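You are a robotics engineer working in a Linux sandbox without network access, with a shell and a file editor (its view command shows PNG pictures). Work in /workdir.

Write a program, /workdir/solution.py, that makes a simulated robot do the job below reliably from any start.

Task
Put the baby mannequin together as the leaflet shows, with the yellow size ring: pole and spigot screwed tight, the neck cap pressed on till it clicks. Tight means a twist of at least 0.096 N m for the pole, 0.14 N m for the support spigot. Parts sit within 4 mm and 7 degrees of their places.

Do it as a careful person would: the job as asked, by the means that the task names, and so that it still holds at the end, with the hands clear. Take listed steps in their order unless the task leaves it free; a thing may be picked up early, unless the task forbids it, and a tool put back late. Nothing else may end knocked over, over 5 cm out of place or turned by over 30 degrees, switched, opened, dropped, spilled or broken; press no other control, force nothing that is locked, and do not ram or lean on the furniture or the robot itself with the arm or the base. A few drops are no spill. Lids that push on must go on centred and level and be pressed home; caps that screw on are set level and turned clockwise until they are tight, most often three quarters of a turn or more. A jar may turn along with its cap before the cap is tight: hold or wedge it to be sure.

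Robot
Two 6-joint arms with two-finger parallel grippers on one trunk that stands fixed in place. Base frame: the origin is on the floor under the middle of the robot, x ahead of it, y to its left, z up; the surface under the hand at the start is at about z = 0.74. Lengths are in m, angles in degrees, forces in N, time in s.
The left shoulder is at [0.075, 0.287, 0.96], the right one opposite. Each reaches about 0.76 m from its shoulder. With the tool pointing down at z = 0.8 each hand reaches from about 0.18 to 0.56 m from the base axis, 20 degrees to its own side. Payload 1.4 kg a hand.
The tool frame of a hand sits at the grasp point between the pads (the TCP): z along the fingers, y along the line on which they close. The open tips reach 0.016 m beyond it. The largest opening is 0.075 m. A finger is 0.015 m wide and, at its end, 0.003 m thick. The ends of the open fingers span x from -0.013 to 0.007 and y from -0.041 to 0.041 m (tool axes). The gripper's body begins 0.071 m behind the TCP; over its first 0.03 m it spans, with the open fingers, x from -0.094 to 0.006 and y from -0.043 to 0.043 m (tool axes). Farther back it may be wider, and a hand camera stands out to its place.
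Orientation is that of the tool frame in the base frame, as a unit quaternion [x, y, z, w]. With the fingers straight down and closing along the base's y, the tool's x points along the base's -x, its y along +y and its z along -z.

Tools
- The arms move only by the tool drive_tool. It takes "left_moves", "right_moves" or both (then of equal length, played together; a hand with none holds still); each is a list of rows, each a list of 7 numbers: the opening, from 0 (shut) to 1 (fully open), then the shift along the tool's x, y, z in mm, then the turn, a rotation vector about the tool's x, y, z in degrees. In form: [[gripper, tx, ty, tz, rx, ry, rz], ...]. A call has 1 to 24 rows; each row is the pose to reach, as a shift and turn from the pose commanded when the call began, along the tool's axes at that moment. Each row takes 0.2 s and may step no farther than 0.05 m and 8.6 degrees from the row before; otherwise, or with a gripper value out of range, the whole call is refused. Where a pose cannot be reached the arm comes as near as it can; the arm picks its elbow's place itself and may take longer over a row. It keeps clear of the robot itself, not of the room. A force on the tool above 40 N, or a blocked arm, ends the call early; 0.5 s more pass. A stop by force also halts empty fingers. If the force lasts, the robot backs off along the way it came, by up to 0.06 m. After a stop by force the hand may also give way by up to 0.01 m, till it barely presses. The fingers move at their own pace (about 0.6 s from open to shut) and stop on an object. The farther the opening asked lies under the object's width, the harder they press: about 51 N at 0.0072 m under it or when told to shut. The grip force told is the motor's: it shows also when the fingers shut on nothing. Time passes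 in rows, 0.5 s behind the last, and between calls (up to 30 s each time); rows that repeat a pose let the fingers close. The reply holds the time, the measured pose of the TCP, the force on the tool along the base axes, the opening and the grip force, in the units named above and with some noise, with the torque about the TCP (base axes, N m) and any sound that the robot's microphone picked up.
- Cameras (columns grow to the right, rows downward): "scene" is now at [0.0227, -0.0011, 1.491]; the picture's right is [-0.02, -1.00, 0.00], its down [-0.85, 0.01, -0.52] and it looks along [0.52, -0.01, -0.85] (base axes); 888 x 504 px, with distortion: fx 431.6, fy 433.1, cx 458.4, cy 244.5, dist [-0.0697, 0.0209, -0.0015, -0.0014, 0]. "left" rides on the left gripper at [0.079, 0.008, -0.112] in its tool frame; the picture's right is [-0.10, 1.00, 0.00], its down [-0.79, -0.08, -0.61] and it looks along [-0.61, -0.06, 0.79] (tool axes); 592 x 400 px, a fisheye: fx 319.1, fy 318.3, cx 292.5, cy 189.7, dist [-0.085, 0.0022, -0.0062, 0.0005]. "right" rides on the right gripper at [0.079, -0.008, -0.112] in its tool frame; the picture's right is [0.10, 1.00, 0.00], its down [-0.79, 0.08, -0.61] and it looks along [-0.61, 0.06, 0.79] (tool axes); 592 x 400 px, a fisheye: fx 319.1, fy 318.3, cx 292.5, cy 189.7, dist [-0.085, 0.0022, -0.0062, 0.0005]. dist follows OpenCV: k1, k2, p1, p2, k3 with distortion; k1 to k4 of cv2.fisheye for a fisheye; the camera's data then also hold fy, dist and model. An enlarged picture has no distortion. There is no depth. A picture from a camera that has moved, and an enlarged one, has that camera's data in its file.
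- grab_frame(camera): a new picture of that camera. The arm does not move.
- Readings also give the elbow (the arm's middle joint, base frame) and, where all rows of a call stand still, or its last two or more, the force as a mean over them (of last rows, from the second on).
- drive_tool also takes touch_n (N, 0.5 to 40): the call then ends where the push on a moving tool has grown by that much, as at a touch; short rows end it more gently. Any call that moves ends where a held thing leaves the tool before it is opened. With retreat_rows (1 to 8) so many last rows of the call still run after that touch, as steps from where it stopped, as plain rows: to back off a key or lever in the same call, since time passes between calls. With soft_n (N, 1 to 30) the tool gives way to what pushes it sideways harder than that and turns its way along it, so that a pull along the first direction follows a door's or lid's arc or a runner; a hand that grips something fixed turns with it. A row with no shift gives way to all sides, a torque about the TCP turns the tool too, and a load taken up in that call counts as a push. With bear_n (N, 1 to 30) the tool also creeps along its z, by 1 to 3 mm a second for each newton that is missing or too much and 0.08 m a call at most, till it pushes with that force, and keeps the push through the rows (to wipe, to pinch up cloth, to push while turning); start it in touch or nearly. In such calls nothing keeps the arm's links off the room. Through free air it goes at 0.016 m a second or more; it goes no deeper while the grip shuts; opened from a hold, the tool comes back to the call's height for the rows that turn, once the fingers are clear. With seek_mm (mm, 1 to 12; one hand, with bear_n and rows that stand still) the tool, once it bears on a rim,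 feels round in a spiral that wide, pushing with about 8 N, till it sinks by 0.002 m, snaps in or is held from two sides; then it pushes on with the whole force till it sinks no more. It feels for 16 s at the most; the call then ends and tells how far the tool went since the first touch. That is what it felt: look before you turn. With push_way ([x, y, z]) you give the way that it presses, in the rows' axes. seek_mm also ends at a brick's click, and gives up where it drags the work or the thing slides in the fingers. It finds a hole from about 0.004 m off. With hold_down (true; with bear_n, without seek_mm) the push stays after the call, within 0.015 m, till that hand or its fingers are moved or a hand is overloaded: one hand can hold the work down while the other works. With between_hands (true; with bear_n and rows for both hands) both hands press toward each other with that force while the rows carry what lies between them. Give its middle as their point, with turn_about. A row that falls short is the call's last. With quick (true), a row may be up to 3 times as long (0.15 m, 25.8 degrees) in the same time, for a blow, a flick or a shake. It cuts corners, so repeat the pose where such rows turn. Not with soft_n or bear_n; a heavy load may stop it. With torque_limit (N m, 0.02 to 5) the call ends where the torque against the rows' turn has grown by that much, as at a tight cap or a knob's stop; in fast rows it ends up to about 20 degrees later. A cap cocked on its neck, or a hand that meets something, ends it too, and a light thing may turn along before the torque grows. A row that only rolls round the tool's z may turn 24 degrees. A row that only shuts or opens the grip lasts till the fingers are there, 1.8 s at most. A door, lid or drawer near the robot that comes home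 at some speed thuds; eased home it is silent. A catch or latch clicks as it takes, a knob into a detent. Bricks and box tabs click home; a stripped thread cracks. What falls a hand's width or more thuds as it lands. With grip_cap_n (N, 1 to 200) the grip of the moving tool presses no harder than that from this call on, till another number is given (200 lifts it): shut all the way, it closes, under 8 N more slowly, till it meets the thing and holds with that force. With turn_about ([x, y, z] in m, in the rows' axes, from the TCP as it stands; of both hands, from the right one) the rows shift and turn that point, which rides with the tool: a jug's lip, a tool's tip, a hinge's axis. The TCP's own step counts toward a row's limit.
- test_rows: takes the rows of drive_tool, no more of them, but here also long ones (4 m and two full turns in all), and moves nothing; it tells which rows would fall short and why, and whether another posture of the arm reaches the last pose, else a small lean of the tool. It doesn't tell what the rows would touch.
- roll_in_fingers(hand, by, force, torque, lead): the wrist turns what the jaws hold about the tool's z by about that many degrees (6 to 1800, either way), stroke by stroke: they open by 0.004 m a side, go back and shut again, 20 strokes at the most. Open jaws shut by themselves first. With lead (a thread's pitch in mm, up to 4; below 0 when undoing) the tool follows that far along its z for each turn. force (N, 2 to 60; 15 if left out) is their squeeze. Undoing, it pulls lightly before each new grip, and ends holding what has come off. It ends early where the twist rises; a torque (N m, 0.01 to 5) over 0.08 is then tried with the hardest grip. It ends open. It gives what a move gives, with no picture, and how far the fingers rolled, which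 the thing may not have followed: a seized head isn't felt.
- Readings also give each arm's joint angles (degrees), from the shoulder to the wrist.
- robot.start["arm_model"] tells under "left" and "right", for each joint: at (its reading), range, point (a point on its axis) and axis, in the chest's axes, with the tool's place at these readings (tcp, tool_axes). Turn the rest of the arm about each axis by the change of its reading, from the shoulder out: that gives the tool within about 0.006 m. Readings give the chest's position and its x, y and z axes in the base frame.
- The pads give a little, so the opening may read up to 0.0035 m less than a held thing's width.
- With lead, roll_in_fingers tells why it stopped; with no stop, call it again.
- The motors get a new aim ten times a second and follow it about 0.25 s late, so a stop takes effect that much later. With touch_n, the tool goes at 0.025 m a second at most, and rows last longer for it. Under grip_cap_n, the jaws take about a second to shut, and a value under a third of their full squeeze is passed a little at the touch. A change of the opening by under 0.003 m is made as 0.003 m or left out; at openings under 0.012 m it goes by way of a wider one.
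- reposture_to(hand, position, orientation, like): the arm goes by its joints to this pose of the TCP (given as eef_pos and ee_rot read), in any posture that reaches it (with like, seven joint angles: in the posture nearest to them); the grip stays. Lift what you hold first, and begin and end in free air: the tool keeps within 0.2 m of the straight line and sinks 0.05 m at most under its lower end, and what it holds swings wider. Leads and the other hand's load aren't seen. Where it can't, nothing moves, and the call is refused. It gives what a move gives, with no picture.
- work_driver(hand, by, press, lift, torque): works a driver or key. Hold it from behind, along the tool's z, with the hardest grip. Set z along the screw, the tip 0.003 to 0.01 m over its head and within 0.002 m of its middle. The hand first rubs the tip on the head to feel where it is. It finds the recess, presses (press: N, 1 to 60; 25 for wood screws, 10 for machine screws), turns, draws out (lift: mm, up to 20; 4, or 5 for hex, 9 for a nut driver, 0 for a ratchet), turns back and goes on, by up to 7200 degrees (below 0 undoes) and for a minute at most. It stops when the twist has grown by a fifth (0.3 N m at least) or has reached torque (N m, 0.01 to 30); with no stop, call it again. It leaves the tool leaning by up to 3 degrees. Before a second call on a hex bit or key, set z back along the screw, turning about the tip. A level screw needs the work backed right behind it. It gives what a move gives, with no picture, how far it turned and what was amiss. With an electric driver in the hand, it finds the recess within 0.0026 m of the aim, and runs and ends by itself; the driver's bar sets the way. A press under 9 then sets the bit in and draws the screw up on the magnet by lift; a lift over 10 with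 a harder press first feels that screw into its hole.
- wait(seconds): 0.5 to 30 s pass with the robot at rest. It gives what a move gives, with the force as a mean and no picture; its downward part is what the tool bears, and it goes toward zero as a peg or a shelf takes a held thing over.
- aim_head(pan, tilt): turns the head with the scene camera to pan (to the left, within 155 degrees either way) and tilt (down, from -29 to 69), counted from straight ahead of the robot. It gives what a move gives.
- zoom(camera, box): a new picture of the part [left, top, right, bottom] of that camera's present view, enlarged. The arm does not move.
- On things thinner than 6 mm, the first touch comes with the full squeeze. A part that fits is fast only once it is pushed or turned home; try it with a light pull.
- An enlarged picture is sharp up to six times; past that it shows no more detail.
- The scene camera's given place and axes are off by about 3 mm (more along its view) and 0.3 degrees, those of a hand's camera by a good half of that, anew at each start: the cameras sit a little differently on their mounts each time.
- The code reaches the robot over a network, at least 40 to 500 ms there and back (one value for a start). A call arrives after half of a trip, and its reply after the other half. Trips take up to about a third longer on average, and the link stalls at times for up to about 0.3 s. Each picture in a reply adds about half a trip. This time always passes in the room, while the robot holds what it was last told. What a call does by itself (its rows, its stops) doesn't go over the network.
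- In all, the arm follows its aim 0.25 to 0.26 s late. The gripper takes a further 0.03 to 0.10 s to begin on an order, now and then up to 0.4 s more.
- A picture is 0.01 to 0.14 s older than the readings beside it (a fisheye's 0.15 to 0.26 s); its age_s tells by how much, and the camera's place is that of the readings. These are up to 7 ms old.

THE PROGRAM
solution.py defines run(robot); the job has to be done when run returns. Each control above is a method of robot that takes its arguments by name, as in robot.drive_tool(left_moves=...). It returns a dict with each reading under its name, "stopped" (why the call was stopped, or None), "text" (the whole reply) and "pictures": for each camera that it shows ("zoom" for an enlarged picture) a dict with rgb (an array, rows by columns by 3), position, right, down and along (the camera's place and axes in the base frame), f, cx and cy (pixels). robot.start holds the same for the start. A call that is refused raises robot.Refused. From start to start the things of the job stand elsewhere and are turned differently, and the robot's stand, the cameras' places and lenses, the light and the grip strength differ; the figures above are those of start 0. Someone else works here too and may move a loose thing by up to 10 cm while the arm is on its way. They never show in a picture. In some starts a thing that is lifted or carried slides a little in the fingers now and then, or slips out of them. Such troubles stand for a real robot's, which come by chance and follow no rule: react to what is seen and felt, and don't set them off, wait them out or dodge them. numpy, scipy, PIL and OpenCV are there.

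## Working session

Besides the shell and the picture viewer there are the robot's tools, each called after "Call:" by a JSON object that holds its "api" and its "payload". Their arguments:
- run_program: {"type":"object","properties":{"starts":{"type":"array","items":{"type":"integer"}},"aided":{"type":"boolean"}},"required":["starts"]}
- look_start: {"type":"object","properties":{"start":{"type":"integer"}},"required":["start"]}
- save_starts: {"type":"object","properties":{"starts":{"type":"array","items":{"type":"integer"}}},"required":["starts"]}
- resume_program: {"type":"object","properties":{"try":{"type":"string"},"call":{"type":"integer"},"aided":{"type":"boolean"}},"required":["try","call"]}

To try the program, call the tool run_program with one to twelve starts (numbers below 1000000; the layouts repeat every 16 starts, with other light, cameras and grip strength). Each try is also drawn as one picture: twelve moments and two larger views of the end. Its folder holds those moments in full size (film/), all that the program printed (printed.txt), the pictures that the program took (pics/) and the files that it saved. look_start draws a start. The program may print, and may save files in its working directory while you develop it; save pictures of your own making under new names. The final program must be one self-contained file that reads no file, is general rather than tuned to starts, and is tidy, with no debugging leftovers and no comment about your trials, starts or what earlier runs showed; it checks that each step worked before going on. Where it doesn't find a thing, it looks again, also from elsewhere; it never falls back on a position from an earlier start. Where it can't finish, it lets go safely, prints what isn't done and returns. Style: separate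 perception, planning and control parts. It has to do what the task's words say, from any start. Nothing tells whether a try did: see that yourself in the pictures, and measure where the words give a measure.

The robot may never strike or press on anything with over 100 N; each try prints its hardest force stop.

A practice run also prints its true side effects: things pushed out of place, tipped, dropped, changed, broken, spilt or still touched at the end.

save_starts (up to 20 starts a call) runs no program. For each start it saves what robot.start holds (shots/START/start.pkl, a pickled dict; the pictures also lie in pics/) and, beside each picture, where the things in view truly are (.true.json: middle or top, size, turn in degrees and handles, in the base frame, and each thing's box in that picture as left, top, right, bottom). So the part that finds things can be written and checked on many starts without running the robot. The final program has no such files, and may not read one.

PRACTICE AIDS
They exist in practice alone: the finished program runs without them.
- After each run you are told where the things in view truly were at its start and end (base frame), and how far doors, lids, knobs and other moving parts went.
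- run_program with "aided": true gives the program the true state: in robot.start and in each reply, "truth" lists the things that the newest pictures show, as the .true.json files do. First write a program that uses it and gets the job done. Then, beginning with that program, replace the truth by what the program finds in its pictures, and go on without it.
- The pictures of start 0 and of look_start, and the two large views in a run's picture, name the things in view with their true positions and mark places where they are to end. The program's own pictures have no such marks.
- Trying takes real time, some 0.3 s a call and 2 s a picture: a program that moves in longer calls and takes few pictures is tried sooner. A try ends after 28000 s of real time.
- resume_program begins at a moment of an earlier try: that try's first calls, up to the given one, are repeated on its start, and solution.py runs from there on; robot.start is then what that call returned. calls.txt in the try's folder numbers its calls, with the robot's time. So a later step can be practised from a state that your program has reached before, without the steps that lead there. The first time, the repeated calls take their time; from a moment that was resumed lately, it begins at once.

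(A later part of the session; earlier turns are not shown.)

```bash
cd /workdir; cat src/70_skills.py src/80_job.py
```

```text
class Screwing:
    """Turns a part that stands on its thread, stroke by stroke, till it is tight."""
    OPENING, BEARING = 0.044, 4.0

    def __init__(self, drive, body, first, last):
        self.cell, self.hand, self.drive, self.body = drive.cell, drive.hand, drive, body
        self.first, self.last, self.foot = first, last, body.chain()[-1]
        self.needed, height = THREADS[body.name]
        self.level = apply(body.world(), UP * height)[2] - 2 * MM

    def tool(self, azimuth, rise=0.0):
        return pose(leaning(azimuth, 0), (*self.foot.world()[:2, 3], self.level + rise))

    def azimuth(self):
        middle = (self.first + self.last) / 2
        return middle + wrap(yaw_of(self.hand.tool.T) + np.pi - middle)

    def twist(self, by):
        """Turns the tool clockwise about the thread, bearing down meanwhile; gives the torque it meets."""
        hand, drive, T = self.hand, self.drive, self.hand.tool.T
        angles = np.linspace(0, -by, int(by / (7 * DEG)) + 2)
        postures = np.array([hand.solve(turn(UP * a, self.foot.world()[:3, 3]) @ T) for a in angles])
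        bearing = [hand.linkage.jacobian(q)[2] * -self.BEARING / drive.STIFFNESS for q in postures[1:]]
        aims = drive.led(postures)[0] + bearing
        return drive.command([*aims, aims[-1]])[hand.name + "_torque"][2]

    def take(self):
        """Shuts the fingers on the part at the stroke's beginning."""
        hand, drive = self.hand, self.drive
        self.foot.unsettle(0.5)
        self.cell.confirm([self.cell.view(hand)], [self.foot], [hand], 3 * MM)
        drive.reach(self.tool(self.first), within=4 * MM)
        drive.trim(self.tool(self.first, hand.tool.T[2, 3] - self.level), within=1.5 * MM, tries=3)
        drive.set_grip(0, grip_cap_n=200)
        if hand.width < 0.012:
            raise Trouble(f"the {self.body.name} is not between the fingers")

    def run(self):
        drive, torques, turned, tight = self.drive, [], 0.0, False
        while turned < (TURNS + 2.5) * 2 * np.pi and not tight:
            self.take()
            count = int((self.first - self.last) / (50 * DEG)) + 1
            for left in range(count, 0, -1):
                before = self.azimuth()
                torques.append(self.twist((before - self.last) / left))
                turned += before - self.azimuth()
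                tight = len(torques) > 8 and min(torques[-3:]) > np.median(torques[:-3]) + self.needed + 0.02
                if tight:
                    break
            note("  stroke", turned / 2 / np.pi, np.array(torques[-(count - left + 1):]), self.hand.width / MM, self.hand.squeeze, truth(self.cell, self.body), truth(self.cell, self.foot))
            drive.relax()
            drive.set_grip(self.OPENING)
            if not tight:
                drive.follow([self.hand.solve(self.tool(a)) for a in np.linspace(self.azimuth(), self.first, 20)], 0.04)
        drive.glide(UP * 0.025)
        return tight


# ======================================================================================
# Control: handling the parts
# ======================================================================================

class Handling:
    """Takes, carries, passes and sets down parts."""
    PARKED = np.array([-62, 4, 96, 78, 90, 0]) * DEG

    def __init__(self, cell, planner):
        self.cell, self.planner = cell, planner
        self.drives = {hand: Drive(cell, hand) for hand in cell.hands}

    def travel_to(self, hand, actual):
        drive = self.drives[hand]
        way = Route(self.planner.room(hand), actual, drive.grip * OPEN).find()
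        drive.follow([hand.reading(q) for q in way], 0.028 if hand.load else 0.04)

    def travel(self, hand, T):
        self.travel_to(hand, hand.solve(T) + hand.bias(hand.solve(T)))

    def parked(self, hand):
        return np.abs(hand.q - self.PARKED).max() < 8 * DEG

    def park(self, *hands):
        for hand in hands:
            if not self.parked(hand):
                self.travel_to(hand, self.PARKED + hand.bias(self.PARKED))

    def retreat(self, hand, move, free=True):
        """Moves a hand straight out, this way as far as there is room for that."""
        self.drives[hand].glide(self.planner.room(hand).way_out(move, hand.width), free=free)

    def back_off(self, hand, by=Grasps.BACKS[-1]):
        self.retreat(hand, hand.tool.T[:3, 2] * -by)

    def lift(self, hand):
        """Takes a load straight up off its host, or else up from where it lies."""
        height = self.planner.lift(hand.load)
        if height:
            self.drives[hand].glide(UP * height, 0.005, free=False)
        else:
            self.retreat(hand, UP * 0.04, free=False)

    def look_at_load(self, hand):
        hand.load.unsettle()
        self.cell.confirm(self.cell.views_of(hand.load, hand), [hand.load], [hand])

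    def grip(self, hold, body):
        """Shuts the fingers on a part, which then moves with them."""
        hand, drive = hold.hand, self.drives[hold.hand]
        T = body.world() @ hold.T
        drive.trim(T, within=1.2 * MM)
        note("  trimmed", twist(inv(T) @ hand.tool.T) * 1e3)
        drive.set_grip(0, grip_cap_n=200)
        note("  width", hand.width / MM, hold.width / MM, hand.squeeze)
        if not -8 * MM < hand.width - hold.width < 4 * MM:
            drive.set_grip(hold.width + 2 * Grasps.SPARE)
            self.back_off(hand)
            raise Trouble(f"the fingers have missed the {body.name}")
        body.join(hand.tool)
        body.T = shift(-EY * apply(body.T, hold.T[:3, 3])[1]) @ body.T
        hand.load = body

    def pick(self, hold, body):
        """Takes a part and lifts it, unless a close look shows it to lie much otherwise than was thought."""
        cell, hand, drive = self.cell, hold.hand, self.drives[hold.hand]
        expected = body.world() @ hold.T
        self.park(cell.other(hand))
        self.planner.tried.append((hand, expected))
        drive.grip = self.planner.opening(hold, body) / OPEN
        self.travel(hand, expected @ shift(UP * -Grasps.BACKS[-1]))
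        body.unsettle(0.5)
        views = cell.views_of(body, hand)
        if body.name in LYING:
            cell.observe(views, [], [hand])
            if cell.reconsider(body, views + [cell.view(hand, body.middle(), 3 * body.shape.radius)]):
                return
        cell.confirm(views, [body], [hand])
        if norm((body.world() @ hold.T - expected)[:3, 3]) > 8 * MM:
            return
        drive.line(body.world() @ hold.T @ shift(UP * -0.02))
        cell.confirm(cell.views_of(body, hand), [body], [hand], 3 * MM)
        drive.line(body.world() @ hold.T)
        self.grip(hold, body)
        self.lift(hand)
        self.look_at_load(hand)

    def release(self, hand, parent=None):
        body = hand.load
        opening = self.planner.opening(Hold(hand, inv(body.T), hand.width + 2 * MM), body)
        body.join(parent)
        hand.load = None
        self.drives[hand].relax()
        self.drives[hand].set_grip(opening)
        self.back_off(hand)

    def lower_to_table(self, hand, goal):
        """Sets the load down from just above this pose, and lets it go."""
        body, drive = hand.load, self.drives[hand]
        drive.reach(shift(UP * 5 * MM) @ goal @ inv(body.T), within=4 * MM)
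        for _ in range(3):
            down = UP * (TABLE_Z - 2 * MM - body.lowest())
            drive.push(apply(body.T, body.shape.centre), -1.5 * UP, [shift(down) @ hand.tool.T])
            if body.lowest() < TABLE_Z + 1.5 * MM:
                break
        drive.relax()
        note("  put down", twist(inv(goal) @ body.world()) * 1e3)
        self.release(hand)
        if body.name not in LYING and body.T[2, 2] > np.cos(15 * DEG):
            body.T = pose(rot(swing(body.T[:3, 2], UP)) @ body.T[:3, :3], (*body.T[:2, 3], TABLE_Z))
        body.spread = 2 * body.slack()

    def put_down(self, hand, goal):
        body = hand.load
        self.travel(hand, shift(UP * 0.04) @ goal @ inv(body.T))
        self.look_at_load(hand)
        self.lower_to_table(hand, goal)
        self.cell.confirm(self.cell.views_of(body, hand), [body], [hand], 7 * MM)

    def hand_over(self, hold, body):
        cell, taker, giver = self.cell, hold.hand, self.cell.other(hold.hand)
        place = self.planner.meeting(Hold(giver, inv(body.T), giver.width), hold, self.planner.rooms([body]))
        self.park(taker)
        self.travel(giver, place @ inv(body.T))
        self.look_at_load(giver)
        self.drives[taker].grip = 1.0
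        self.travel(taker, body.world() @ hold.T @ shift(UP * -0.06))
        for back in (0.025, 0):
            cell.confirm([cell.view(giver), *cell.views_of(body, taker)], [body], cell.hands)
            self.drives[taker].line(body.world() @ hold.T @ shift(UP * -back))
        self.grip(hold, body)
        giver.load = None
        self.drives[giver].set_grip(OPEN)
        self.back_off(giver, 0.06)
        self.park(giver)
        self.look_at_load(taker)

    def shove(self, nudge, body):
        """Pushes a part along the table with shut fingers, or presses on a ring and draws it."""
        cell, hand, drive = self.cell, nudge.hand, self.drives[nudge.hand]
        self.park(cell.other(hand))
        drive.grip, start = 0.0, shift(UP * 6 * MM * nudge.on_top - body.middle()) @ nudge.tool
        self.travel(hand, shift(body.middle()) @ start @ shift(UP * -Grasps.BACKS[-1]))
        for back in (0.015, 0):
            cell.confirm(cell.views_of(body, hand), [body], [hand])
            drive.line(shift(body.middle()) @ start @ shift(UP * -back))
        start = shift(body.middle()) @ start
        drive.trim(start, Nudge.TIP, 2 * MM, 5)
        if nudge.on_top:
            drive.push(Nudge.TIP, -2 * UP, [shift(UP * -8 * MM) @ start])
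        for t in np.linspace(0, 1, int(norm(nudge.move) / 0.03) + 2)[1:]:
            T = shift(nudge.move * t) @ start
            if nudge.on_top:
                drive.push(Nudge.TIP, -2.5 * UP, [shift(UP * (hand.tool.T - T)[2, 3]) @ T], 3 * MM)
            else:
                drive.line(T, 0.005, free=False)
        body.T = shift(nudge.move - unit(nudge.move) * 6 * MM) @ body.T
        drive.glide(UP * 0.012 - hand.tool.T[:3, 2] * 0.012, free=False)
        self.back_off(hand, 0.03)
        body.unsettle(3)
        cell.confirm(cell.views_of(body, hand), [body], [hand], 10 * MM)

    def fetch(self, body, goals, rise=0.04, exact=True, depth=0):
        """Gets a part into a hand that can take it to one of the goal poses; gives that hand and pose."""
        cell, planner = self.cell, self.planner
        for _ in range(14):
            hand = cell.holder_of(body)
            hindrance = None if hand or depth > 1 else planner.hindrance(body)
            if hindrance:
                self.set_aside(hindrance, body.middle(), depth + 1)
                continue
            plan = planner.plan(body, goals, rise, exact)
            planned(cell, body, plan)
            if plan.goal is None:
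                nudge = None if hand else planner.nudge(body)
                if nudge is None:
                    break
                self.shove(nudge, body)
            elif not hand:
                self.pick(plan.holds[0], body)
            elif len(plan.holds) > 1:
                self.hand_over(plan.holds[1], body)
            elif plan.final:
                return hand, plan.goal
            else:
                self.put_down(hand, plan.goal)
        raise Trouble(f"found no way to handle the {body.name}")

    def set_aside(self, body, away=None, depth=0):
        """Moves a part to a free place where it can be taken well when it is its turn."""
        note("set aside", body.name)
        places, rooms = self.planner.free_places(body, 6, away), self.planner.later_rooms(body)
        handy = [T for T in places if self.planner.effort(body, rooms, T) < 2.5]
        self.put_down(*self.fetch(body, handy or places, exact=False, depth=depth))

    def unload(self, hand):
        """Sets down whatever a hand holds, even if it is not sure how that sits in the fingers."""
        body = hand.load
        body.unsettle(2)
        self.cell.observe(self.cell.views_of(body, hand), [body], [hand], 8 * MM)
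        if self.planner.lift(body) > 0.01 or body.lowest() < TABLE_Z + 0.01:
            self.lift(hand)
        goal = self.planner.landing_place(hand)
        self.travel(hand, shift(UP * 0.04) @ goal @ inv(body.T))
        self.lower_to_table(hand, goal)

    def recover(self, hand):
        """Leaves a hand empty and parked."""
        drive = self.drives[hand]
        drive.relax()
        if hand.load:
            self.unload(hand)
        else:
            if hand.width > 4 * MM and drive.grip == 0:
                drive.set_grip(hand.width + Grasps.SPARE)
            if self.planner.room(hand).gap(hand.actual(), tool_balls(hand.width)) < 0.015:
                self.back_off(hand)
        self.park(hand)


# ======================================================================================
# The job
# ======================================================================================

class Assembly:
    STEPS = (("cover", 1), ("pole", 1), ("yellow", 1), ("spigot", 1), ("hip", 1), ("waist", 1), ("chest", 1),
             ("arm", 1), ("arm", 2), ("neck", 1), ("cap", 1))
    LOOKOUTS = np.array([(10, 9, 91, 80, 94, -65), (26, 12, 82, 62, 76, -31), (17, 10, 89, 79, 90, 2),
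                         (15, 23, 67, 80, 95, 34)]) * DEG
    TRIES = 10

    def __init__(self, robot):
        self.cell = Cell(robot)
        self.planner = Planner(self.cell)
        self.handling = Handling(self.cell, self.planner)
        self.tight = []

    def survey(self):
        """Finds the things from the head, then from both hands, which also shows how the arms truly stand."""
        cell, handling = self.cell, self.handling
        for drive in handling.drives.values():
            drive.follow([handling.PARKED])
        cell.call("aim_head", pan=8, tilt=56)
        views = [cell.survey()]
        for hand in cell.hands:
            mounted = False
            for q in self.LOOKOUTS:
                handling.travel_to(hand, q + hand.bias(q))
                mounted = mounted or cell.find_mount(hand)
                views.append(cell.locate(hand))
            handling.park(hand)
        cell.things = [body for body in cell.things if body.name not in LYING]
        self.explore(views, ORDER + ("foot",))

    def explore(self, views, names):
        """Looks for what is missing, from more and more sides, till all things of these names are found."""
        cell, handling = self.cell, self.handling
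        for _ in range(7):
            hideouts = cell.seek(views)
            if not len(hideouts) or not set(names) & set(cell.missing()):
                break
            hand, posture = self.planner.vantage(hideouts, views)
            handling.park(cell.other(hand))
            handling.travel_to(hand, posture)
            views.append(cell.locate(hand))
        handling.park(*cell.hands)

    def review(self, name):
        """Makes sure where the things are, and above all those of this name."""
        cell = self.cell
        self.handling.park(*cell.hands)
        if cell.strays(cell.overview(800.0)) or set(ORDER) & set(cell.missing()):
            view = cell.overview().freeze()
            for body in cell.strays(view):
                note("stray", truth(cell, body))
                if len(cell.family(body)) > 1:
                    cell.trace(body, [view])
                else:
                    cell.forget(body)
            cell.fallen(view)
            self.explore([view], (name, "foot"))
        if not cell.named("foot"):
            raise Trouble("the foot is not to be seen")

    def place_foot(self):
        foot = self.cell.named("foot")[0]
        place = self.planner.foot_place(foot)
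        if place is not None and not self.planner.tried:
            self.handling.put_down(*self.handling.fetch(foot, [place], exact=False))

    def clear_the_way(self):
        """Moves the parts that would be hard to take once the mannequin has grown."""
        planner = self.planner
        for body in [b for b in self.cell.things if b.name in ORDER[ORDER.index("hip") + 1:]]:
            later = planner.effort(body, planner.later_rooms(body))
            if later > planner.HARD and planner.effort(body, planner.rooms([body])) < later - 2:
                self.handling.set_aside(body)

    def mount(self, name):
        cell, handling, joint = self.cell, self.handling, JOINTS[name]
        host = cell.mounted(joint.host)[0]
        body, goals = self.planner.next_part(name)
        before = host.world()
        hand, goal = handling.fetch(body, goals, joint.rise)
        self.planner.tried.append((hand, goal @ inv(body.T)))
        handling.travel(hand, shift(UP * joint.rise) @ goal @ inv(body.T))
        insertion = Insertion(handling.drives[hand], self.planner.room(hand), host, inv(before) @ goal)
        insertion.run()
        handling.release(hand, host)
        self.check_seat(body, insertion.seat, hand)

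    def check_seat(self, body, seat, hand):
        """Takes a part for loose again if it is seen not to be home."""
        cell, host, height = self.cell, body.parent, body.T[2, 3] - seat[2, 3]
        body.T = seat.copy()
        for member in cell.family(body):
            member.unsettle()
        body.loosen(2, 2.5)
        places = [seat] + [shift(UP * height) @ seat] * bool(height > 4 * MM)
        in_line = cell.align(cell.views_of(body, hand), body, host, places, hand)
        off, askew = norm(apply(body.T - seat, body.shape.centre)), angle(body.T[:3, 2], UP)
        note("  seat", in_line, off / MM, askew / DEG, truth(cell, body), truth(cell, host))
        if body.name != "cap" and (body.T[2, 3] - seat[2, 3] > 3.5 * MM if in_line else off > 5 * MM or askew > 7 * DEG):
            body.join(None)
            raise Trouble(f"the {body.name} is not home")
        body.T, body.spread = seat, body.slack()

    def screw(self, body):
        cell, handling = self.cell, self.handling
        hand, first, last = self.planner.strokes(body, apply(body.world(), UP * (THREADS[body.name][1] - 2 * MM)))
        note("screw", hand.name, first / DEG, last / DEG)
        screwing = Screwing(handling.drives[hand], body, first, last)
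        handling.park(cell.other(hand))
        handling.drives[hand].grip = screwing.OPENING / OPEN
        handling.travel(hand, screwing.tool(first, 0.05))
        cell.confirm([cell.view(hand), cell.view(hand, body.middle(), 0.1)], [body], [hand], 4 * MM)
        if not screwing.run():
            raise Trouble(f"the {body.name} does not get tight")
        body.T = pose(rot(UP * yaw_of(body.T)), JOINTS[body.name].seat[:3, 3] - UP * TURNS * PITCH)
        self.tight.append(body)

    def undone(self):
        return [(name, count) for name, count in self.STEPS if len(self.cell.mounted(name)) < count
                or name in THREADS and self.cell.mounted(name)[0] not in self.tight]

    def do(self, name, count):
        self.review(name)
        if len(self.cell.mounted(name)) < count:
            if name == "cover":
                self.place_foot()
            if name == "hip":
                self.clear_the_way()
            self.mount(name)
        if name in THREADS:
            self.screw(self.cell.mounted(name)[0])
        self.planner.tried.clear()

    def run(self):
        self.survey()
        tries = Counter()
        while self.undone() and tries[self.undone()[0]] < self.TRIES:
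            step = self.undone()[0]
            tries[step] += 1
            stage(self, step)
            try:
                self.do(*step)
            except Trouble as trouble:
                print(f"The {step[0]}: {trouble}.")
                stage(self, "trouble")
                self.recover()
            if not self.undone():
                self.recover()
                self.cell.fallen(self.cell.overview())

    def recover(self):
        """Leaves both hands empty and parked, the empty ones first."""
        for hand in sorted(self.cell.hands, key=lambda hand: hand.load is not None) * 3:
            try:
                if hand.load or not self.handling.parked(hand):
                    self.handling.recover(hand)
            except Trouble as trouble:
                print(f"While letting go: {trouble}.")


def run(robot):
    assembly = Assembly(robot)
    try:
        assembly.run()
    except Trouble as trouble:
        print(f"Cannot go on: {trouble}.")
    left = [name for name, _ in assembly.undone()]
    print("Not done: " + ", ".join(left) + "." if left else "The mannequin is put together.")
```

```bash
cd /workdir; cat src/55_plans.py
```

```text
# ======================================================================================
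# Planning: which hand takes a part, how, and by which stops and hand-overs
# ======================================================================================

class Site:
    """A place of a part, and what it costs each hand to hold the part there by each grasp."""

    def __init__(self, rooms, grasps, T, rise=0.04, extra=0.0):
        self.rooms, self.grasps, self.T, self.rise = rooms, grasps, T, rise
        lies = len(grasps.spins) > 2 and abs(T[2, 2]) < 0.9
        self.spins = turn(UP * np.arctan2(T[2, 1], T[2, 0]) * lies) @ grasps.spins
        self.tools = T @ self.spins @ grasps.T[:, None]
        self.costs = np.full((2, *self.tools.shape[:2]), np.inf)
        self.checked = np.zeros(self.costs.shape[:2], bool)
        up = self.tools[..., 2, :]
        fingers = up[..., :3] @ FINGER_BALLS[:, :3].T - FINGER_BALLS[:, 3] - up[..., 1:2] * FINGER_BALLS[:, 1]
        fingers -= np.abs(up[..., 1:2]) * (grasps.opening[:, None, None] / 2 + FINGER_BALLS[:, 1])
        palm = (up[..., :3] @ PALM_BALLS[:, :3].T - PALM_BALLS[:, 3]).min(-1) + up[..., 3] - TABLE_Z
        clear = (fingers.min(-1) + up[..., 3] > TABLE_Z + 0.5 * MM) & (palm > 3 * MM)
        for costs, room in zip(self.costs, rooms):
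            actual = room.hand.rough(self.stations(self.tools[clear]))
            margin = room.hand.margin(actual).min(-1)
            strain = 4 * np.exp(-margin / (6 * DEG)) + 6 * np.exp(-margin / (1.5 * DEG))
            strain += 4 * np.exp(-palm[clear] / (6 * MM)) + 0.1 * actual[:, 0, 5] ** 2
            costs[clear] = np.where(margin > 2 * DEG, strain, np.inf)
        self.costs += (grasps.cost / 2 + extra)[:, None]

    def stations(self, tools):
        """The poses that a hand passes here: at the grasp, backed off, and raised."""
        backed = [tools @ shift(UP * -back) for back in Grasps.BACKS]
        return np.stack(backed + [shift(UP * self.rise) @ tools], -3)

    def check(self, h, g):
        """Adds the cost of coming near other things."""
        usable, room = np.isfinite(self.costs[h, g]), self.rooms[h]
        actual = room.hand.rough(self.stations(self.tools[g, usable]))
        gaps = room.gaps(actual, tool_balls(self.grasps.opening[g]))[1].min(-1)
        self.costs[h, g, usable] += np.where(gaps > 1.5 * MM, 4 * np.exp(-gaps.clip(0) / (4 * MM)), np.inf)
        self.checked[h, g] = True

    def least(self):
        """The cost of the best way to hold the part here."""
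        while True:
            h, g, _ = np.unravel_index(self.costs.argmin(), self.costs.shape)
            if self.checked[h, g] or np.isinf(self.costs.min()):
                return self.costs.min()
            self.check(h, g)

    def shun(self, h, T, cost):
        """Makes the tool poses near this one dearer."""
        near = norm(self.tools[..., :3, 3] - T[:3, 3]) < 0.02
        self.costs[h] += np.where(near & ((self.tools[..., :3, :3] * T[:3, :3]).sum((-1, -2)) > 2.9), cost, 0)

    def only(self, h):
        """The part is in this hand already, by the last of the grasps."""
        self.costs[:], self.checked[:] = np.inf, True
        self.costs[h, -1, 0], self.spins = 0, [np.eye(4)]

    def spin(self, h, g):
        return self.spins[self.costs[h, g].argmin()]


class Hold:
    """A hand and its grasp: the tool's pose in the part's frame."""

    def __init__(self, hand, T, width):
        self.hand, self.T, self.width = hand, T, width


class Plan:
    """The holds by which a part gets to the goal: one of the poses asked for, or else a stop on the table."""

    def __init__(self, cost=np.inf, holds=(), goal=None, final=False):
        self.cost, self.holds, self.goal, self.final = cost, holds, goal, final


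class Nudge:
    """The best pose from which shut fingers, their tips at a given point, shove a part by so much."""
    WAY = np.linspace(0, 1, 6)
    ANGLES = np.mgrid[-60:61:15, 10:71:7.5, -110:111:22].reshape(3, -1) * DEG
    TIP = UP * 0.015

    def __init__(self, room, body, move, tip):
        self.hand, self.worth = hand, _ = room.hand, -np.inf
        self.on_top = norm((tip - body.middle())[:2]) < MM
        self.move = move + unit(move) * 6 * MM
        tools = poses(leaning(*self.ANGLES[:2]) @ rotations(UP, self.ANGLES[2]), tip) @ shift(-self.TIP)
        stations = [tools @ shift(UP * -Grasps.BACKS[-1])] + [shift(self.move * t) @ tools for t in self.WAY]
        actual = hand.rough(np.stack(stations, 1))
        margin = hand.margin(actual).min(1)
        usable = np.flatnonzero(margin > 2 * DEG)
        if not self.on_top:
            own = Room(hand, room.table, [body]).gaps(actual[usable, :2], tool_balls(0))[1]
            usable = usable[(own.min(1) > 3 * MM) & (own[:, 1] < 9 * MM)]
        low, gaps = (a.min(1) for a in room.gaps(actual[usable], tool_balls(0)))
        worth = np.minimum(gaps / (6 * MM), margin[usable] / (5 * DEG)).clip(0, 3) - 2 * self.ANGLES[1, usable]
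        worth[np.minimum(gaps, low + MM) < 3 * MM] = -np.inf
        if len(usable):
            self.worth, self.tool = worth.max() + self.on_top, tools[usable[worth.argmax()]]

    @staticmethod
    def tips(body, move):
        """Where the tips may begin: in a ring's hole, or behind the part."""
        points, way, middle = apply(body.world(), cloud(body.shape)), unit(move), body.middle()
        if body.name in RINGS:
            return [np.r_[middle[:2], points[:, 2].max() - 2 * MM]]
        behind = ((middle - points) @ way)[np.abs((points - middle) @ np.cross(UP, way)) < 8 * MM].max()
        return [middle - way * (behind + more * MM) - UP * 3 * MM for more in (9, 16, 26)]


def tools_gap(A, B, opening):
    """The gap between two tools at these poses, the second also on its way there."""
    tool = tool_balls(opening)
    first, second = apply(A, tool[:, :3]), apply(B, tool[:, :3] - Grasps.BACKS[:, None, None] * UP)
    return (norm(first[:, None, None] - second) - tool[:, 3, None, None] - tool[:, 3]).min()


class Planner:
    STOP_COST, HARD = 3.5, 5.0

    def __init__(self, cell):
        self.cell = cell
        self.tried = []
        random = np.random.default_rng(0)
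        self.in_air = poses(Rotation.random(12000, random).as_matrix(),
                            random.uniform((0.33, -0.4, 0.86), (0.55, 0.4, 1.15), (12000, 3)))

    def room(self, hand, without=(), extra=(), alone=False):
        """The obstacles for a hand; alone leaves out the other arm."""
        other = self.cell.other(hand)
        bodies = [b for b in self.cell.things if hand.tool not in b.chain() and b not in without] + list(extra)
        centres, radii = other.balls(other.actual(), tool_balls(other.width))
        return Room(hand, self.cell.table, bodies, None if alone else np.c_[centres, radii])

    def rooms(self, without=(), extra=()):
        return [self.room(hand, without, extra, True) for hand in self.cell.hands]

    def site(self, rooms, grasps, T, *more):
        site = Site(rooms, grasps, T, *more)
        for hand, tool in self.tried:
            site.shun(self.cell.hands.index(hand), tool, 1.5)
        return site

    def free_places(self, body, count=6, away=None):
        """Poses in which a part can rest on the table, near both hands and with room round it."""
        table, foot = self.cell.table, self.cell.named("foot")[0]
        spare = table.spare([b for b in self.cell.things if b is not body and not self.cell.holder_of(b)])
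        spots = np.mgrid[0.34:0.64:0.01, -0.5:0.5:0.01, 0:1].reshape(3, -1).T
        plain = body.name not in LYING + tuple(SYMMETRY)
        rests = (spins(1 if plain else 12)[:, None] @ np.array(RESTS[body.name][::2])).reshape(-1, 4, 4)
        rims = [apply(T, cloud(body.shape, body.shape.radius / 3)) for T in rests]
        room = np.array([spare[table.index(spots[:, None] + rim)].min(1) for rim in rims])
        worth = room.max(0).clip(0, 0.06) + room.mean(0).clip(0, 0.06) - 0.25 * norm(spots - (0.43, 0, 0))
        worth[(room.max(0) < 0.012) | (table.inside[table.index(spots)] < 0.05)] = -np.inf
        worth -= 0.03 * (norm((spots - foot.middle())[:, :2]) < 0.13 + body.shape.radius)
        if away is not None:
            worth[norm((spots - away)[:, :2]) < 0.12 + body.shape.radius] = -np.inf
        places = []
        for _ in range(count):
            i = worth.argmax()
            if np.isfinite(worth[i]):
                places += list(shift(spots[i] + MM * UP) @ rests[room[:, i] > max(0.01, 0.5 * room[:, i].max())])
                worth[norm(spots - spots[i]) < 0.09] = -np.inf
        return places

    def landing_place(self, hand):
        """A pose on the table where a hand can leave its load: at rest, or else as it hangs."""
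        body, table, room = hand.load, self.cell.table, self.room(hand)
        plan = self.plan(body, self.free_places(body), stops=False)
        if len(plan.holds) == 1:
            return plan.goal
        spots = np.mgrid[0.33:0.64:0.01, -0.55:0.55:0.01, 0:1].reshape(3, -1).T
        spare = table.spare([b for b in self.cell.things if b is not body])[table.index(spots)]
        lowest = min(body.lowest(), (apply(hand.tool.T, tool_balls(OPEN)[:, :3])[:, 2] - tool_balls(OPEN)[:, 3]).min())
        moves = poses(np.eye(3), spots - body.middle() * (1, 1, 0) + UP * (TABLE_Z - lowest))
        actual = hand.rough(moves @ hand.tool.T)
        usable = np.flatnonzero(hand.margin(actual) > 3 * DEG)
        if not len(usable):
            raise Trouble(f"found no place for the {body.name}")
        worth = np.minimum(spare[usable] - body.shape.radius, room.gaps(actual[usable], tool_balls(OPEN))[1])
        return moves[usable[worth.argmax()]] @ body.world()

    def foot_place(self, foot):
        """A pose of the foot where the hands can work much better on it than now, if there is one."""
        table, here = self.cell.table, foot.world()[:3, 3]
        spots = here + np.mgrid[-0.2:0.1:0.005, -0.2:0.2:0.005, 0:1].reshape(3, -1).T
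        spare = table.spare([b for b in self.cell.things if b is not foot])[table.index(spots)] - foot.shape.radius
        near, far = np.sort([norm((spots - hand.base()[:3, 3])[:, :2]) for hand in self.cell.hands], 0)
        worth = spare.clip(0, 0.03) - 2 * (near - 0.43).clip(0) - 0.4 * (far - 0.45).clip(0) - 0.04 * norm(spots - here)
        best = np.where(spare > 0.007, worth, -np.inf).argmax()
        if spare[best] > 0.007 and worth[best] > worth[norm(spots - here).argmin()] + 0.02:
            return shift(spots[best] - here + MM * UP) @ foot.world()
        return None

    def plan(self, body, goals, rise=0.04, stops=True):
        """The cheapest way to bring a part to one of the goal poses, as far as its first stop."""
        rooms, grasps, hand = self.rooms([body]), GRASPS[body.name], self.cell.holder_of(body)
        if hand:
            grasps = grasps.including(inv(body.T), hand.width + 2 * MM)
        source = self.site(rooms, grasps, body.world())
        if hand:
            source.only(self.cell.hands.index(hand))
        if np.isinf(source.least()) or not len(goals):
            return Plan()
        limb = body.name == "arm"
        unsteady = grasps.cost / 2 + (grasps.cost / 2) ** 3 + np.abs(grasps.T[:, 2, 3] + 0.01) / 0.025 * limb
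        ends = [self.site(rooms, grasps, T, rise, unsteady * stops) for T in goals]
        plan = self.chain(source, [], ends, limb and stops)
        if stops and plan.cost > self.STOP_COST + (7 if limb else 1.5):
            places = self.free_places(body, 2 if limb else 6)
            plan = self.chain(source, [self.site(rooms, grasps, T) for T in places], ends, limb)
        return plan

    def chain(self, source, stops, ends, may_pass):
        """Searches a graph of sites and holds; clearance is checked only where the best chain passes."""
        sites, grasps, hands = [source, *stops, *ends], source.grasps, self.cell.hands
        reached = np.array([np.isfinite(site.costs).any(-1) for site in sites])
        h, g = np.nonzero(reached[0] | reached[-len(ends):].any(0))
        n, held = len(sites), grasps.T[g]
        graph = np.full((n + len(g), n + len(g)), np.inf)
        if may_pass:
            facing = held[:, :3, 2] @ held[:, :3, 2].T
            fit = (cdist(held[:, :3, 3], held[:, :3, 3]) > 0.045) & (facing < 0.1) & (h[:, None] != h)
            graph[n:, n:] = np.where(fit, self.STOP_COST + facing + grasps.cost[g, None] + grasps.cost[g], np.inf)

        def enter(s):
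            costs = sites[s].costs[h, g].min(-1) + 1e-3
            graph[n:, s] = costs + self.STOP_COST * (s <= len(stops))
            graph[s, n:] = costs if s <= len(stops) else np.inf

        def sound(s, node):
            way = h[node - n], g[node - n]
            if sites[s].checked[way]:
                return True
            sites[s].check(*way)
            enter(s)
            return False

        def passable(a, b):
            first, second = (Hold(hands[h[k - n]], held[k - n], 0) for k in (a, b))
            if tools_gap(first.T, second.T, OPEN) > 0.012 and self.meeting(first, second, source.rooms) is not None:
                return True
            alike = [(np.abs(held - hold.T).max((1, 2)) < 0.05) & (h == h[k - n]) for hold, k in ((first, a), (second, b))]
            graph[n:, n:][np.ix_(*alike)] += 0.5
            graph[a, b] = np.inf
            return False

        for s in range(n):
            enter(s)
        for _ in range(1500):
            totals, before = dijkstra(graph, indices=0, return_predecessors=True)
            path = [n - len(ends) + totals[n - len(ends):n].argmin()]
            if not np.isfinite(totals[path[0]]):
                break
            while path[0]:
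                path.insert(0, before[path[0]])
            steps = list(zip(path, path[1:]))
            if (all([sound(*sorted(step)) for step in steps if min(step) < n])
                    and all(passable(*step) for step in steps if min(step) >= n)):
                ways = [(h[k - n], g[k - n]) for k in itertools.takewhile(lambda k: k >= n, path[1:])]
                site, spin = sites[path[len(ways) + 1]], source.spin(*ways[0])
                holds = [Hold(hands[i], spin @ grasps.T[k], grasps.width[k]) for i, k in ways]
                return Plan(totals[path[-1]], holds, site.T @ site.spin(*ways[-1]) @ inv(spin), site in ends)
        return Plan()

    def meeting(self, first, second, rooms):
        """A pose of a part in free air where it can pass from one hold to the other, if there is one."""
        tools = [(hold.hand, hold.T @ shift(UP * -back)) for back in (0, 0.06) for hold in (first, second)]
        places, margins = self.in_air, np.full(len(self.in_air), np.inf)
        for hand, T in tools:
            margins = np.minimum(margins, hand.margin(hand.rough(places @ T)))
            places, margins = places[margins > 5 * DEG], margins[margins > 5 * DEG]
        if not len(places):
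            return None
        postures = [(hand, hand.rough(places @ T)) for hand, T in tools]
        gaps = np.min([rooms[self.cell.hands.index(hand)].gap(q, PALM_BALLS) for hand, q in postures], 0)
        (a, r), (b, s) = (hand.balls(q, PALM_BALLS) for hand, q in postures[:2])
        gaps = np.minimum(gaps, (norm(a[:, :, None] - b[:, None]) - r[:, None] - s).min((1, 2)))
        body = np.min([room.tree.query(places[:, :3, 3])[0] for room in rooms], 0) - 0.11
        worth = np.min([gaps / 0.04, body / 0.02, margins / (20 * DEG)], 0)
        best = (worth - (places[:, 2, 3] - TABLE_Z)).argmax()
        return places[best] if worth[best] > 0.35 else None

    def effort(self, body, rooms, T=None):
        """What it costs to take a part where it lies, or in another pose."""
        return self.site(rooms, GRASPS[body.name], body.world() if T is None else T).least()

    def later_rooms(self, body):
        """The obstacles as they will be when it is this part's turn."""
        ghosts, hosts = [], {b.name: b for b in self.cell.things if b.parent or b.name == "foot"}
        earlier = [name for name in ORDER[:ORDER.index(body.name)] if name not in hosts and name != "arm"]
        for name in earlier:
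            hosts[name] = Body(name, SHAPES[name], seats(name, hosts[JOINTS[name].host])[0])
            ghosts.append(hosts[name])
        return self.rooms([body] + [b for b in self.cell.things if b.name in earlier], ghosts)

    def hindrance(self, body):
        """A loose part that has to be moved before this one can be taken, if there is one."""
        near = [b for b in self.cell.things if b.name in JOINTS and b.parent is None and b is not body
                and norm(b.middle() - body.middle()) < 0.2 + b.shape.radius]
        near.sort(key=lambda b: norm(b.middle() - body.middle()))
        eye = body.middle() + 3 * UP
        owners = first_hit(eye, unit(apply(body.world(), sample_of(body.shape)[0]) - eye), [body] + near)[2]
        covered = np.bincount(owners[owners > 0] - 1, minlength=len(near)) / len(owners)
        if covered.max(initial=0) > 0.12:
            return near[covered.argmax()]
        now = self.effort(body, self.rooms([body]))
        tests = [lambda group: self.effort(body, self.rooms([body, *group])) < now - 2] * bool(now > self.HARD)
        if np.isinf(now) and not (tests[0](near) or self.nudge(body)):
            tests.append(lambda group: self.nudge(body, group))
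        for helps in tests:
            if near and helps(near):
                groups = [[b] for b in near] + list(itertools.combinations(near, 2)) + [near]
                return next(group[0] for group in groups if helps(group))
        return None

    def nudge(self, body, without=()):
        """For a part that no hand can take: how shut fingers can shove it to where one can."""
        table, rooms, T = self.cell.table, self.rooms([body, *without]), body.world()
        spare = table.spare([b for b in self.cell.things if b not in (body, *without)])
        points = apply(T, sample_of(body.shape)[0])
        points = points[spare[table.index(points)] > 6 * MM]
        moves = [heading(a * DEG) * length for a in range(60, 301, 15) for length in (0.04, 0.07, 0.1)]
        moves = [m for m in moves if spare[table.index(points + m * Nudge.WAY[:, None, None])].min(initial=1) > 0]
        costs = np.array([self.effort(body, rooms, shift(m) @ T) + 15 * norm(m) for m in moves])
        for i in np.argsort(costs)[:np.isfinite(costs).sum()]:
            best = max((Nudge(room, body, moves[i], tip) for room in rooms for tip in Nudge.tips(body, moves[i])),
                       key=lambda nudge: nudge.worth)
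            if np.isfinite(best.worth):
                return best
        return None

    def lift(self, body):
        """How far a part has to go straight up if it is on its host; else nothing."""
        joint = JOINTS.get(body.name)
        hosts = self.cell.mounted(joint.host) if joint else []
        gaps = [(body.world() - T)[:3, 3] for host in hosts for T in seats(body.name, host)]
        return max([joint.rise - gap[2] for gap in gaps if norm(gap[:2]) < 0.012 and gap[2] > -0.015] + [0])

    def next_part(self, name):
        """The part of this name that goes on next, and the poses in which it is home."""
        cell, joint = self.cell, JOINTS[name]
        done = cell.mounted(name)
        bodies = [b for b in cell.named(name) if b not in done]
        goals = [T for T in seats(name, cell.mounted(joint.host)[0])
                 if all(norm((T - b.world())[:3, 3]) > 0.02 for b in done)]
        if not bodies:
            raise Trouble(f"the {name} is not to be seen")
        if len(goals) == 1 and len(bodies) == 1:
            return bodies[0], goals
        costs = np.array([[min(self.plan(b, [T], joint.rise).cost, 40) for T in goals] for b in bodies])
        others = costs[::-1, ::-1] if costs.shape == (2, 2) else 0
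        note("  pairings", costs.tolist())
        i, k = np.unravel_index((1.1 * costs + others).argmin(), costs.shape)
        return bodies[i], [goals[k]]

    def vantage(self, spots, views):
        """The hand and posture from which a hand's camera sees these spots best, and from a new side."""
        random, offers = np.random.default_rng(len(views)), []
        spots, eyes = random.permutation(spots)[:150], np.array([view.eye() for view in views])
        before = unit(spots[:, None] - eyes)
        shown = np.stack([view.shows(view.project(spots)) & self.in_sight(view.eye(), spots) for view in views], 1)
        for room in [self.room(hand) for hand in self.cell.hands]:
            azimuth, tilt, roll, *place = random.uniform((-1.5, -0.9, -2, 0.3, -0.7, 0.88),
                                                         (1.5, 0.9, 2, 0.75, 0.7, 1.15), (8000, 6)).T
            tools = poses(leaning(azimuth, tilt) @ rotations(UP, roll), np.transpose(place))
            tools = tools[room.hand.margin(room.hand.rough(tools)) > 6 * DEG]
            cameras, actual = tools @ room.hand.mount, room.hand.rough(tools)
            rays = spots - cameras[:, None, :3, 3]
            local = unit(rays) @ cameras[:, :3, :3]
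            ahead = (local[..., 2] > 0.75) & (local[..., 1] > -0.45) & (local[..., 1] < 0.05)
            novelty = 1 - (np.einsum("csk,svk->csv", unit(rays), before) * shown).max(-1).clip(0.8, 1)
            worth = ahead * (novelty + 0.01) / np.maximum(norm(rays), 0.25) ** 2
            best = np.argsort(-worth.sum(1))[:150]
            for i in best[room.gap(actual[best], tool_balls(OPEN)) > 0.035][:60:2]:
                offers.append((worth[i] @ self.in_sight(cameras[i, :3, 3], spots), room.hand, actual[i]))
        if not offers:
            raise Trouble("found no place to look from")
        return max(offers, key=lambda offer: offer[0])[1:]

    def in_sight(self, eye, spots):
        return first_hit(eye, unit(spots - eye), self.cell.things)[0] > norm(spots - eye)

    def opening(self, hold, body):
        """The opening that leaves the fingers the most room on both of their sides."""
        room, tool = self.room(hold.hand, [body], alone=True), body.world() @ hold.T
        actual = hold.hand.rough(np.array([tool @ shift(UP * -back) for back in Grasps.BACKS]))
        actual = np.where(np.isfinite(actual), actual, hold.hand.actual())

        def worth(opening):
            table, things = room.gaps(actual, tool_balls(opening))
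            return min(table.min() + 5 * MM, things.min(), (opening - hold.width) / 2) + opening / 100

        return max(np.minimum(hold.width + np.array([10, 14, 18, 24]) * MM, OPEN), key=worth)

    def strokes(self, body, point):
        """The hand and the first and last azimuth of the widest turn about an upright axis."""
        best = (0, None, 0, 0)
        for room in self.rooms(body.chain()):
            hand, radial = room.hand, point - room.hand.base()[:3, 3]
            azimuths = np.arctan2(radial[1], radial[0]) + np.arange(-120, 121, 5) * DEG
            actual = hand.rough(poses(leaning(azimuths, 0 * azimuths), point + UP * [[[0]], [[0.025]]]))
            margin = hand.margin(actual).min(0)
            usable = margin > 4 * DEG
            usable[usable] = room.gaps(actual[0, usable], tool_balls(0.042))[1] > 8 * MM
            for a, b in np.flatnonzero(np.diff(np.r_[0, usable, 0])).reshape(-1, 2):
                worth = (b - a) + np.median(margin[a:b]) / DEG / 4
                best = max(best, (worth, hand, azimuths[b - 1], azimuths[a]), key=lambda offer: offer[0])
        if best[2] - best[3] < 40 * DEG:
            raise Trouble(f"no hand can turn the {body.name}")
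        return best[1:]
```

Call:
{"api": "run_program", "payload": {"starts": [81,87], "aided": true}}

```text
start 81: the program ran to its end; ended at 498 s after 260 calls; force stops 0; side effects: none; picture: runs/034_start81/film.png
truly, at the start (base frame, m): mannequin foot middle [0.426, 0.123, 0.756], turned 6.0 degrees; cover ring middle [0.286, 0.18, 0.746], turned 14.0 degrees; yellow size ring middle [0.697, -0.1, 0.749], turned 88.0 degrees; hip piece middle [0.441, 0.307, 0.807], turned 168.0 degrees; waist piece middle [0.616, 0.194, 0.787], turned 89.0 degrees; chest piece middle [0.516, 0.529, 0.809], turned -53.0 degrees; neck piece middle [0.332, -0.286, 0.761], turned -158.0 degrees; mannequin arm middle [0.617, -0.104, 0.772], turned 0.0 degrees; mannequin arm middle [0.467, -0.027, 0.761], turned -62.0 degrees; pole middle [0.407, 0.026, 0.749], turned -80.0 degrees; support spigot middle [0.451, -0.26, 0.752], turned -93.0 degrees; neck cap middle [0.556, -0.229, 0.753], turned 14.0 degrees; peg board middle [0.332, -0.09, 0.752], turned -90.0 degrees; returns tray middle [0.49, -0.73, 0.775], turned -86.0 degrees; blue size ring middle [0.422, -0.19, 0.749], turned -90.0 degrees; arm holder middle [0.517, -0.106, 0.817], turned -90.0 degrees
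truly, at the end (base frame, m): mannequin foot middle [0.426, 0.122, 0.756], turned 5.0 degrees; cover ring middle [0.427, 0.122, 0.756], turned 25.0 degrees; yellow size ring middle [0.697, -0.1, 0.749], turned 88.0 degrees; hip piece middle [0.441, 0.307, 0.807], turned 168.0 degrees; waist piece middle [0.616, 0.194, 0.787], turned 89.0 degrees; chest piece middle [0.516, 0.529, 0.809], turned -53.0 degrees; neck piece middle [0.332, -0.286, 0.761], turned -158.0 degrees; mannequin arm middle [0.617, -0.104, 0.772], turned 0.0 degrees; mannequin arm middle [0.467, -0.027, 0.761], turned -62.0 degrees; pole middle [0.426, 0.122, 0.795], turned 2.0 degrees; support spigot middle [0.451, -0.26, 0.752], turned -93.0 degrees; neck cap middle [0.556, -0.229, 0.753], turned 14.0 degrees; peg board middle [0.332, -0.09, 0.752], turned -90.0 degrees; arm holder middle [0.517, -0.106, 0.817], turned -90.0 degrees; blue size ring middle [0.422, -0.19, 0.749], turned -90.0 degrees; returns tray middle [0.49, -0.73, 0.775], turned -86.0 degrees
ABORTED

start 87: the program ran to its end; ended at 519 s after 282 calls; force stops 0; side effects: none; picture: runs/034_start87/film.png
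truly, at the start (base frame, m): mannequin foot middle [0.559, 0.179, 0.756], turned 86.0 degrees; cover ring middle [0.422, -0.192, 0.746], turned 153.0 degrees; yellow size ring middle [0.739, -0.131, 0.749], turned 28.0 degrees; hip piece middle [0.456, 0.374, 0.807], turned -80.0 degrees; waist piece middle [0.608, 0.393, 0.787], turned -87.0 degrees; chest piece middle [0.526, 0.592, 0.809], turned -34.0 degrees; neck piece middle [0.47, -0.293, 0.761], turned -149.0 degrees; mannequin arm middle [0.64, 0.026, 0.764], turned -96.0 degrees; mannequin arm middle [0.555, -0.028, 0.764], turned 28.0 degrees; pole middle [0.391, 0.188, 0.749], turned -110.0 degrees; support spigot middle [0.456, -0.13, 0.752], turned -81.0 degrees; neck cap middle [0.567, -0.229, 0.753], turned 102.0 degrees; peg board middle [0.436, -0.037, 0.752], turned -87.0 degrees; blue size ring middle [0.522, -0.14, 0.749], turned -90.0 degrees
truly, at the end (base frame, m): mannequin foot middle [0.479, 0.14, 0.756], turned 74.0 degrees; cover ring middle [0.479, 0.141, 0.756], turned 160.0 degrees; yellow size ring middle [0.739, -0.131, 0.749], turned 28.0 degrees; hip piece middle [0.456, 0.374, 0.807], turned -80.0 degrees; waist piece middle [0.608, 0.393, 0.787], turned -87.0 degrees; chest piece middle [0.526, 0.592, 0.809], turned -34.0 degrees; neck piece middle [0.396, -0.294, 0.761], turned -145.0 degrees; mannequin arm middle [0.64, 0.026, 0.764], turned -96.0 degrees; mannequin arm middle [0.556, -0.028, 0.764], turned 29.0 degrees; pole middle [0.479, 0.14, 0.795], turned -179.0 degrees; support spigot middle [0.456, -0.13, 0.752], turned -81.0 degrees; neck cap middle [0.567, -0.229, 0.753], turned 102.0 degrees; peg board middle [0.436, -0.037, 0.752], turned -87.0 degrees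; arm holder middle [0.627, -0.078, 0.817], turned -87.0 degrees; blue size ring middle [0.522, -0.14, 0.749], turned -90.0 degrees
ABORTED
```

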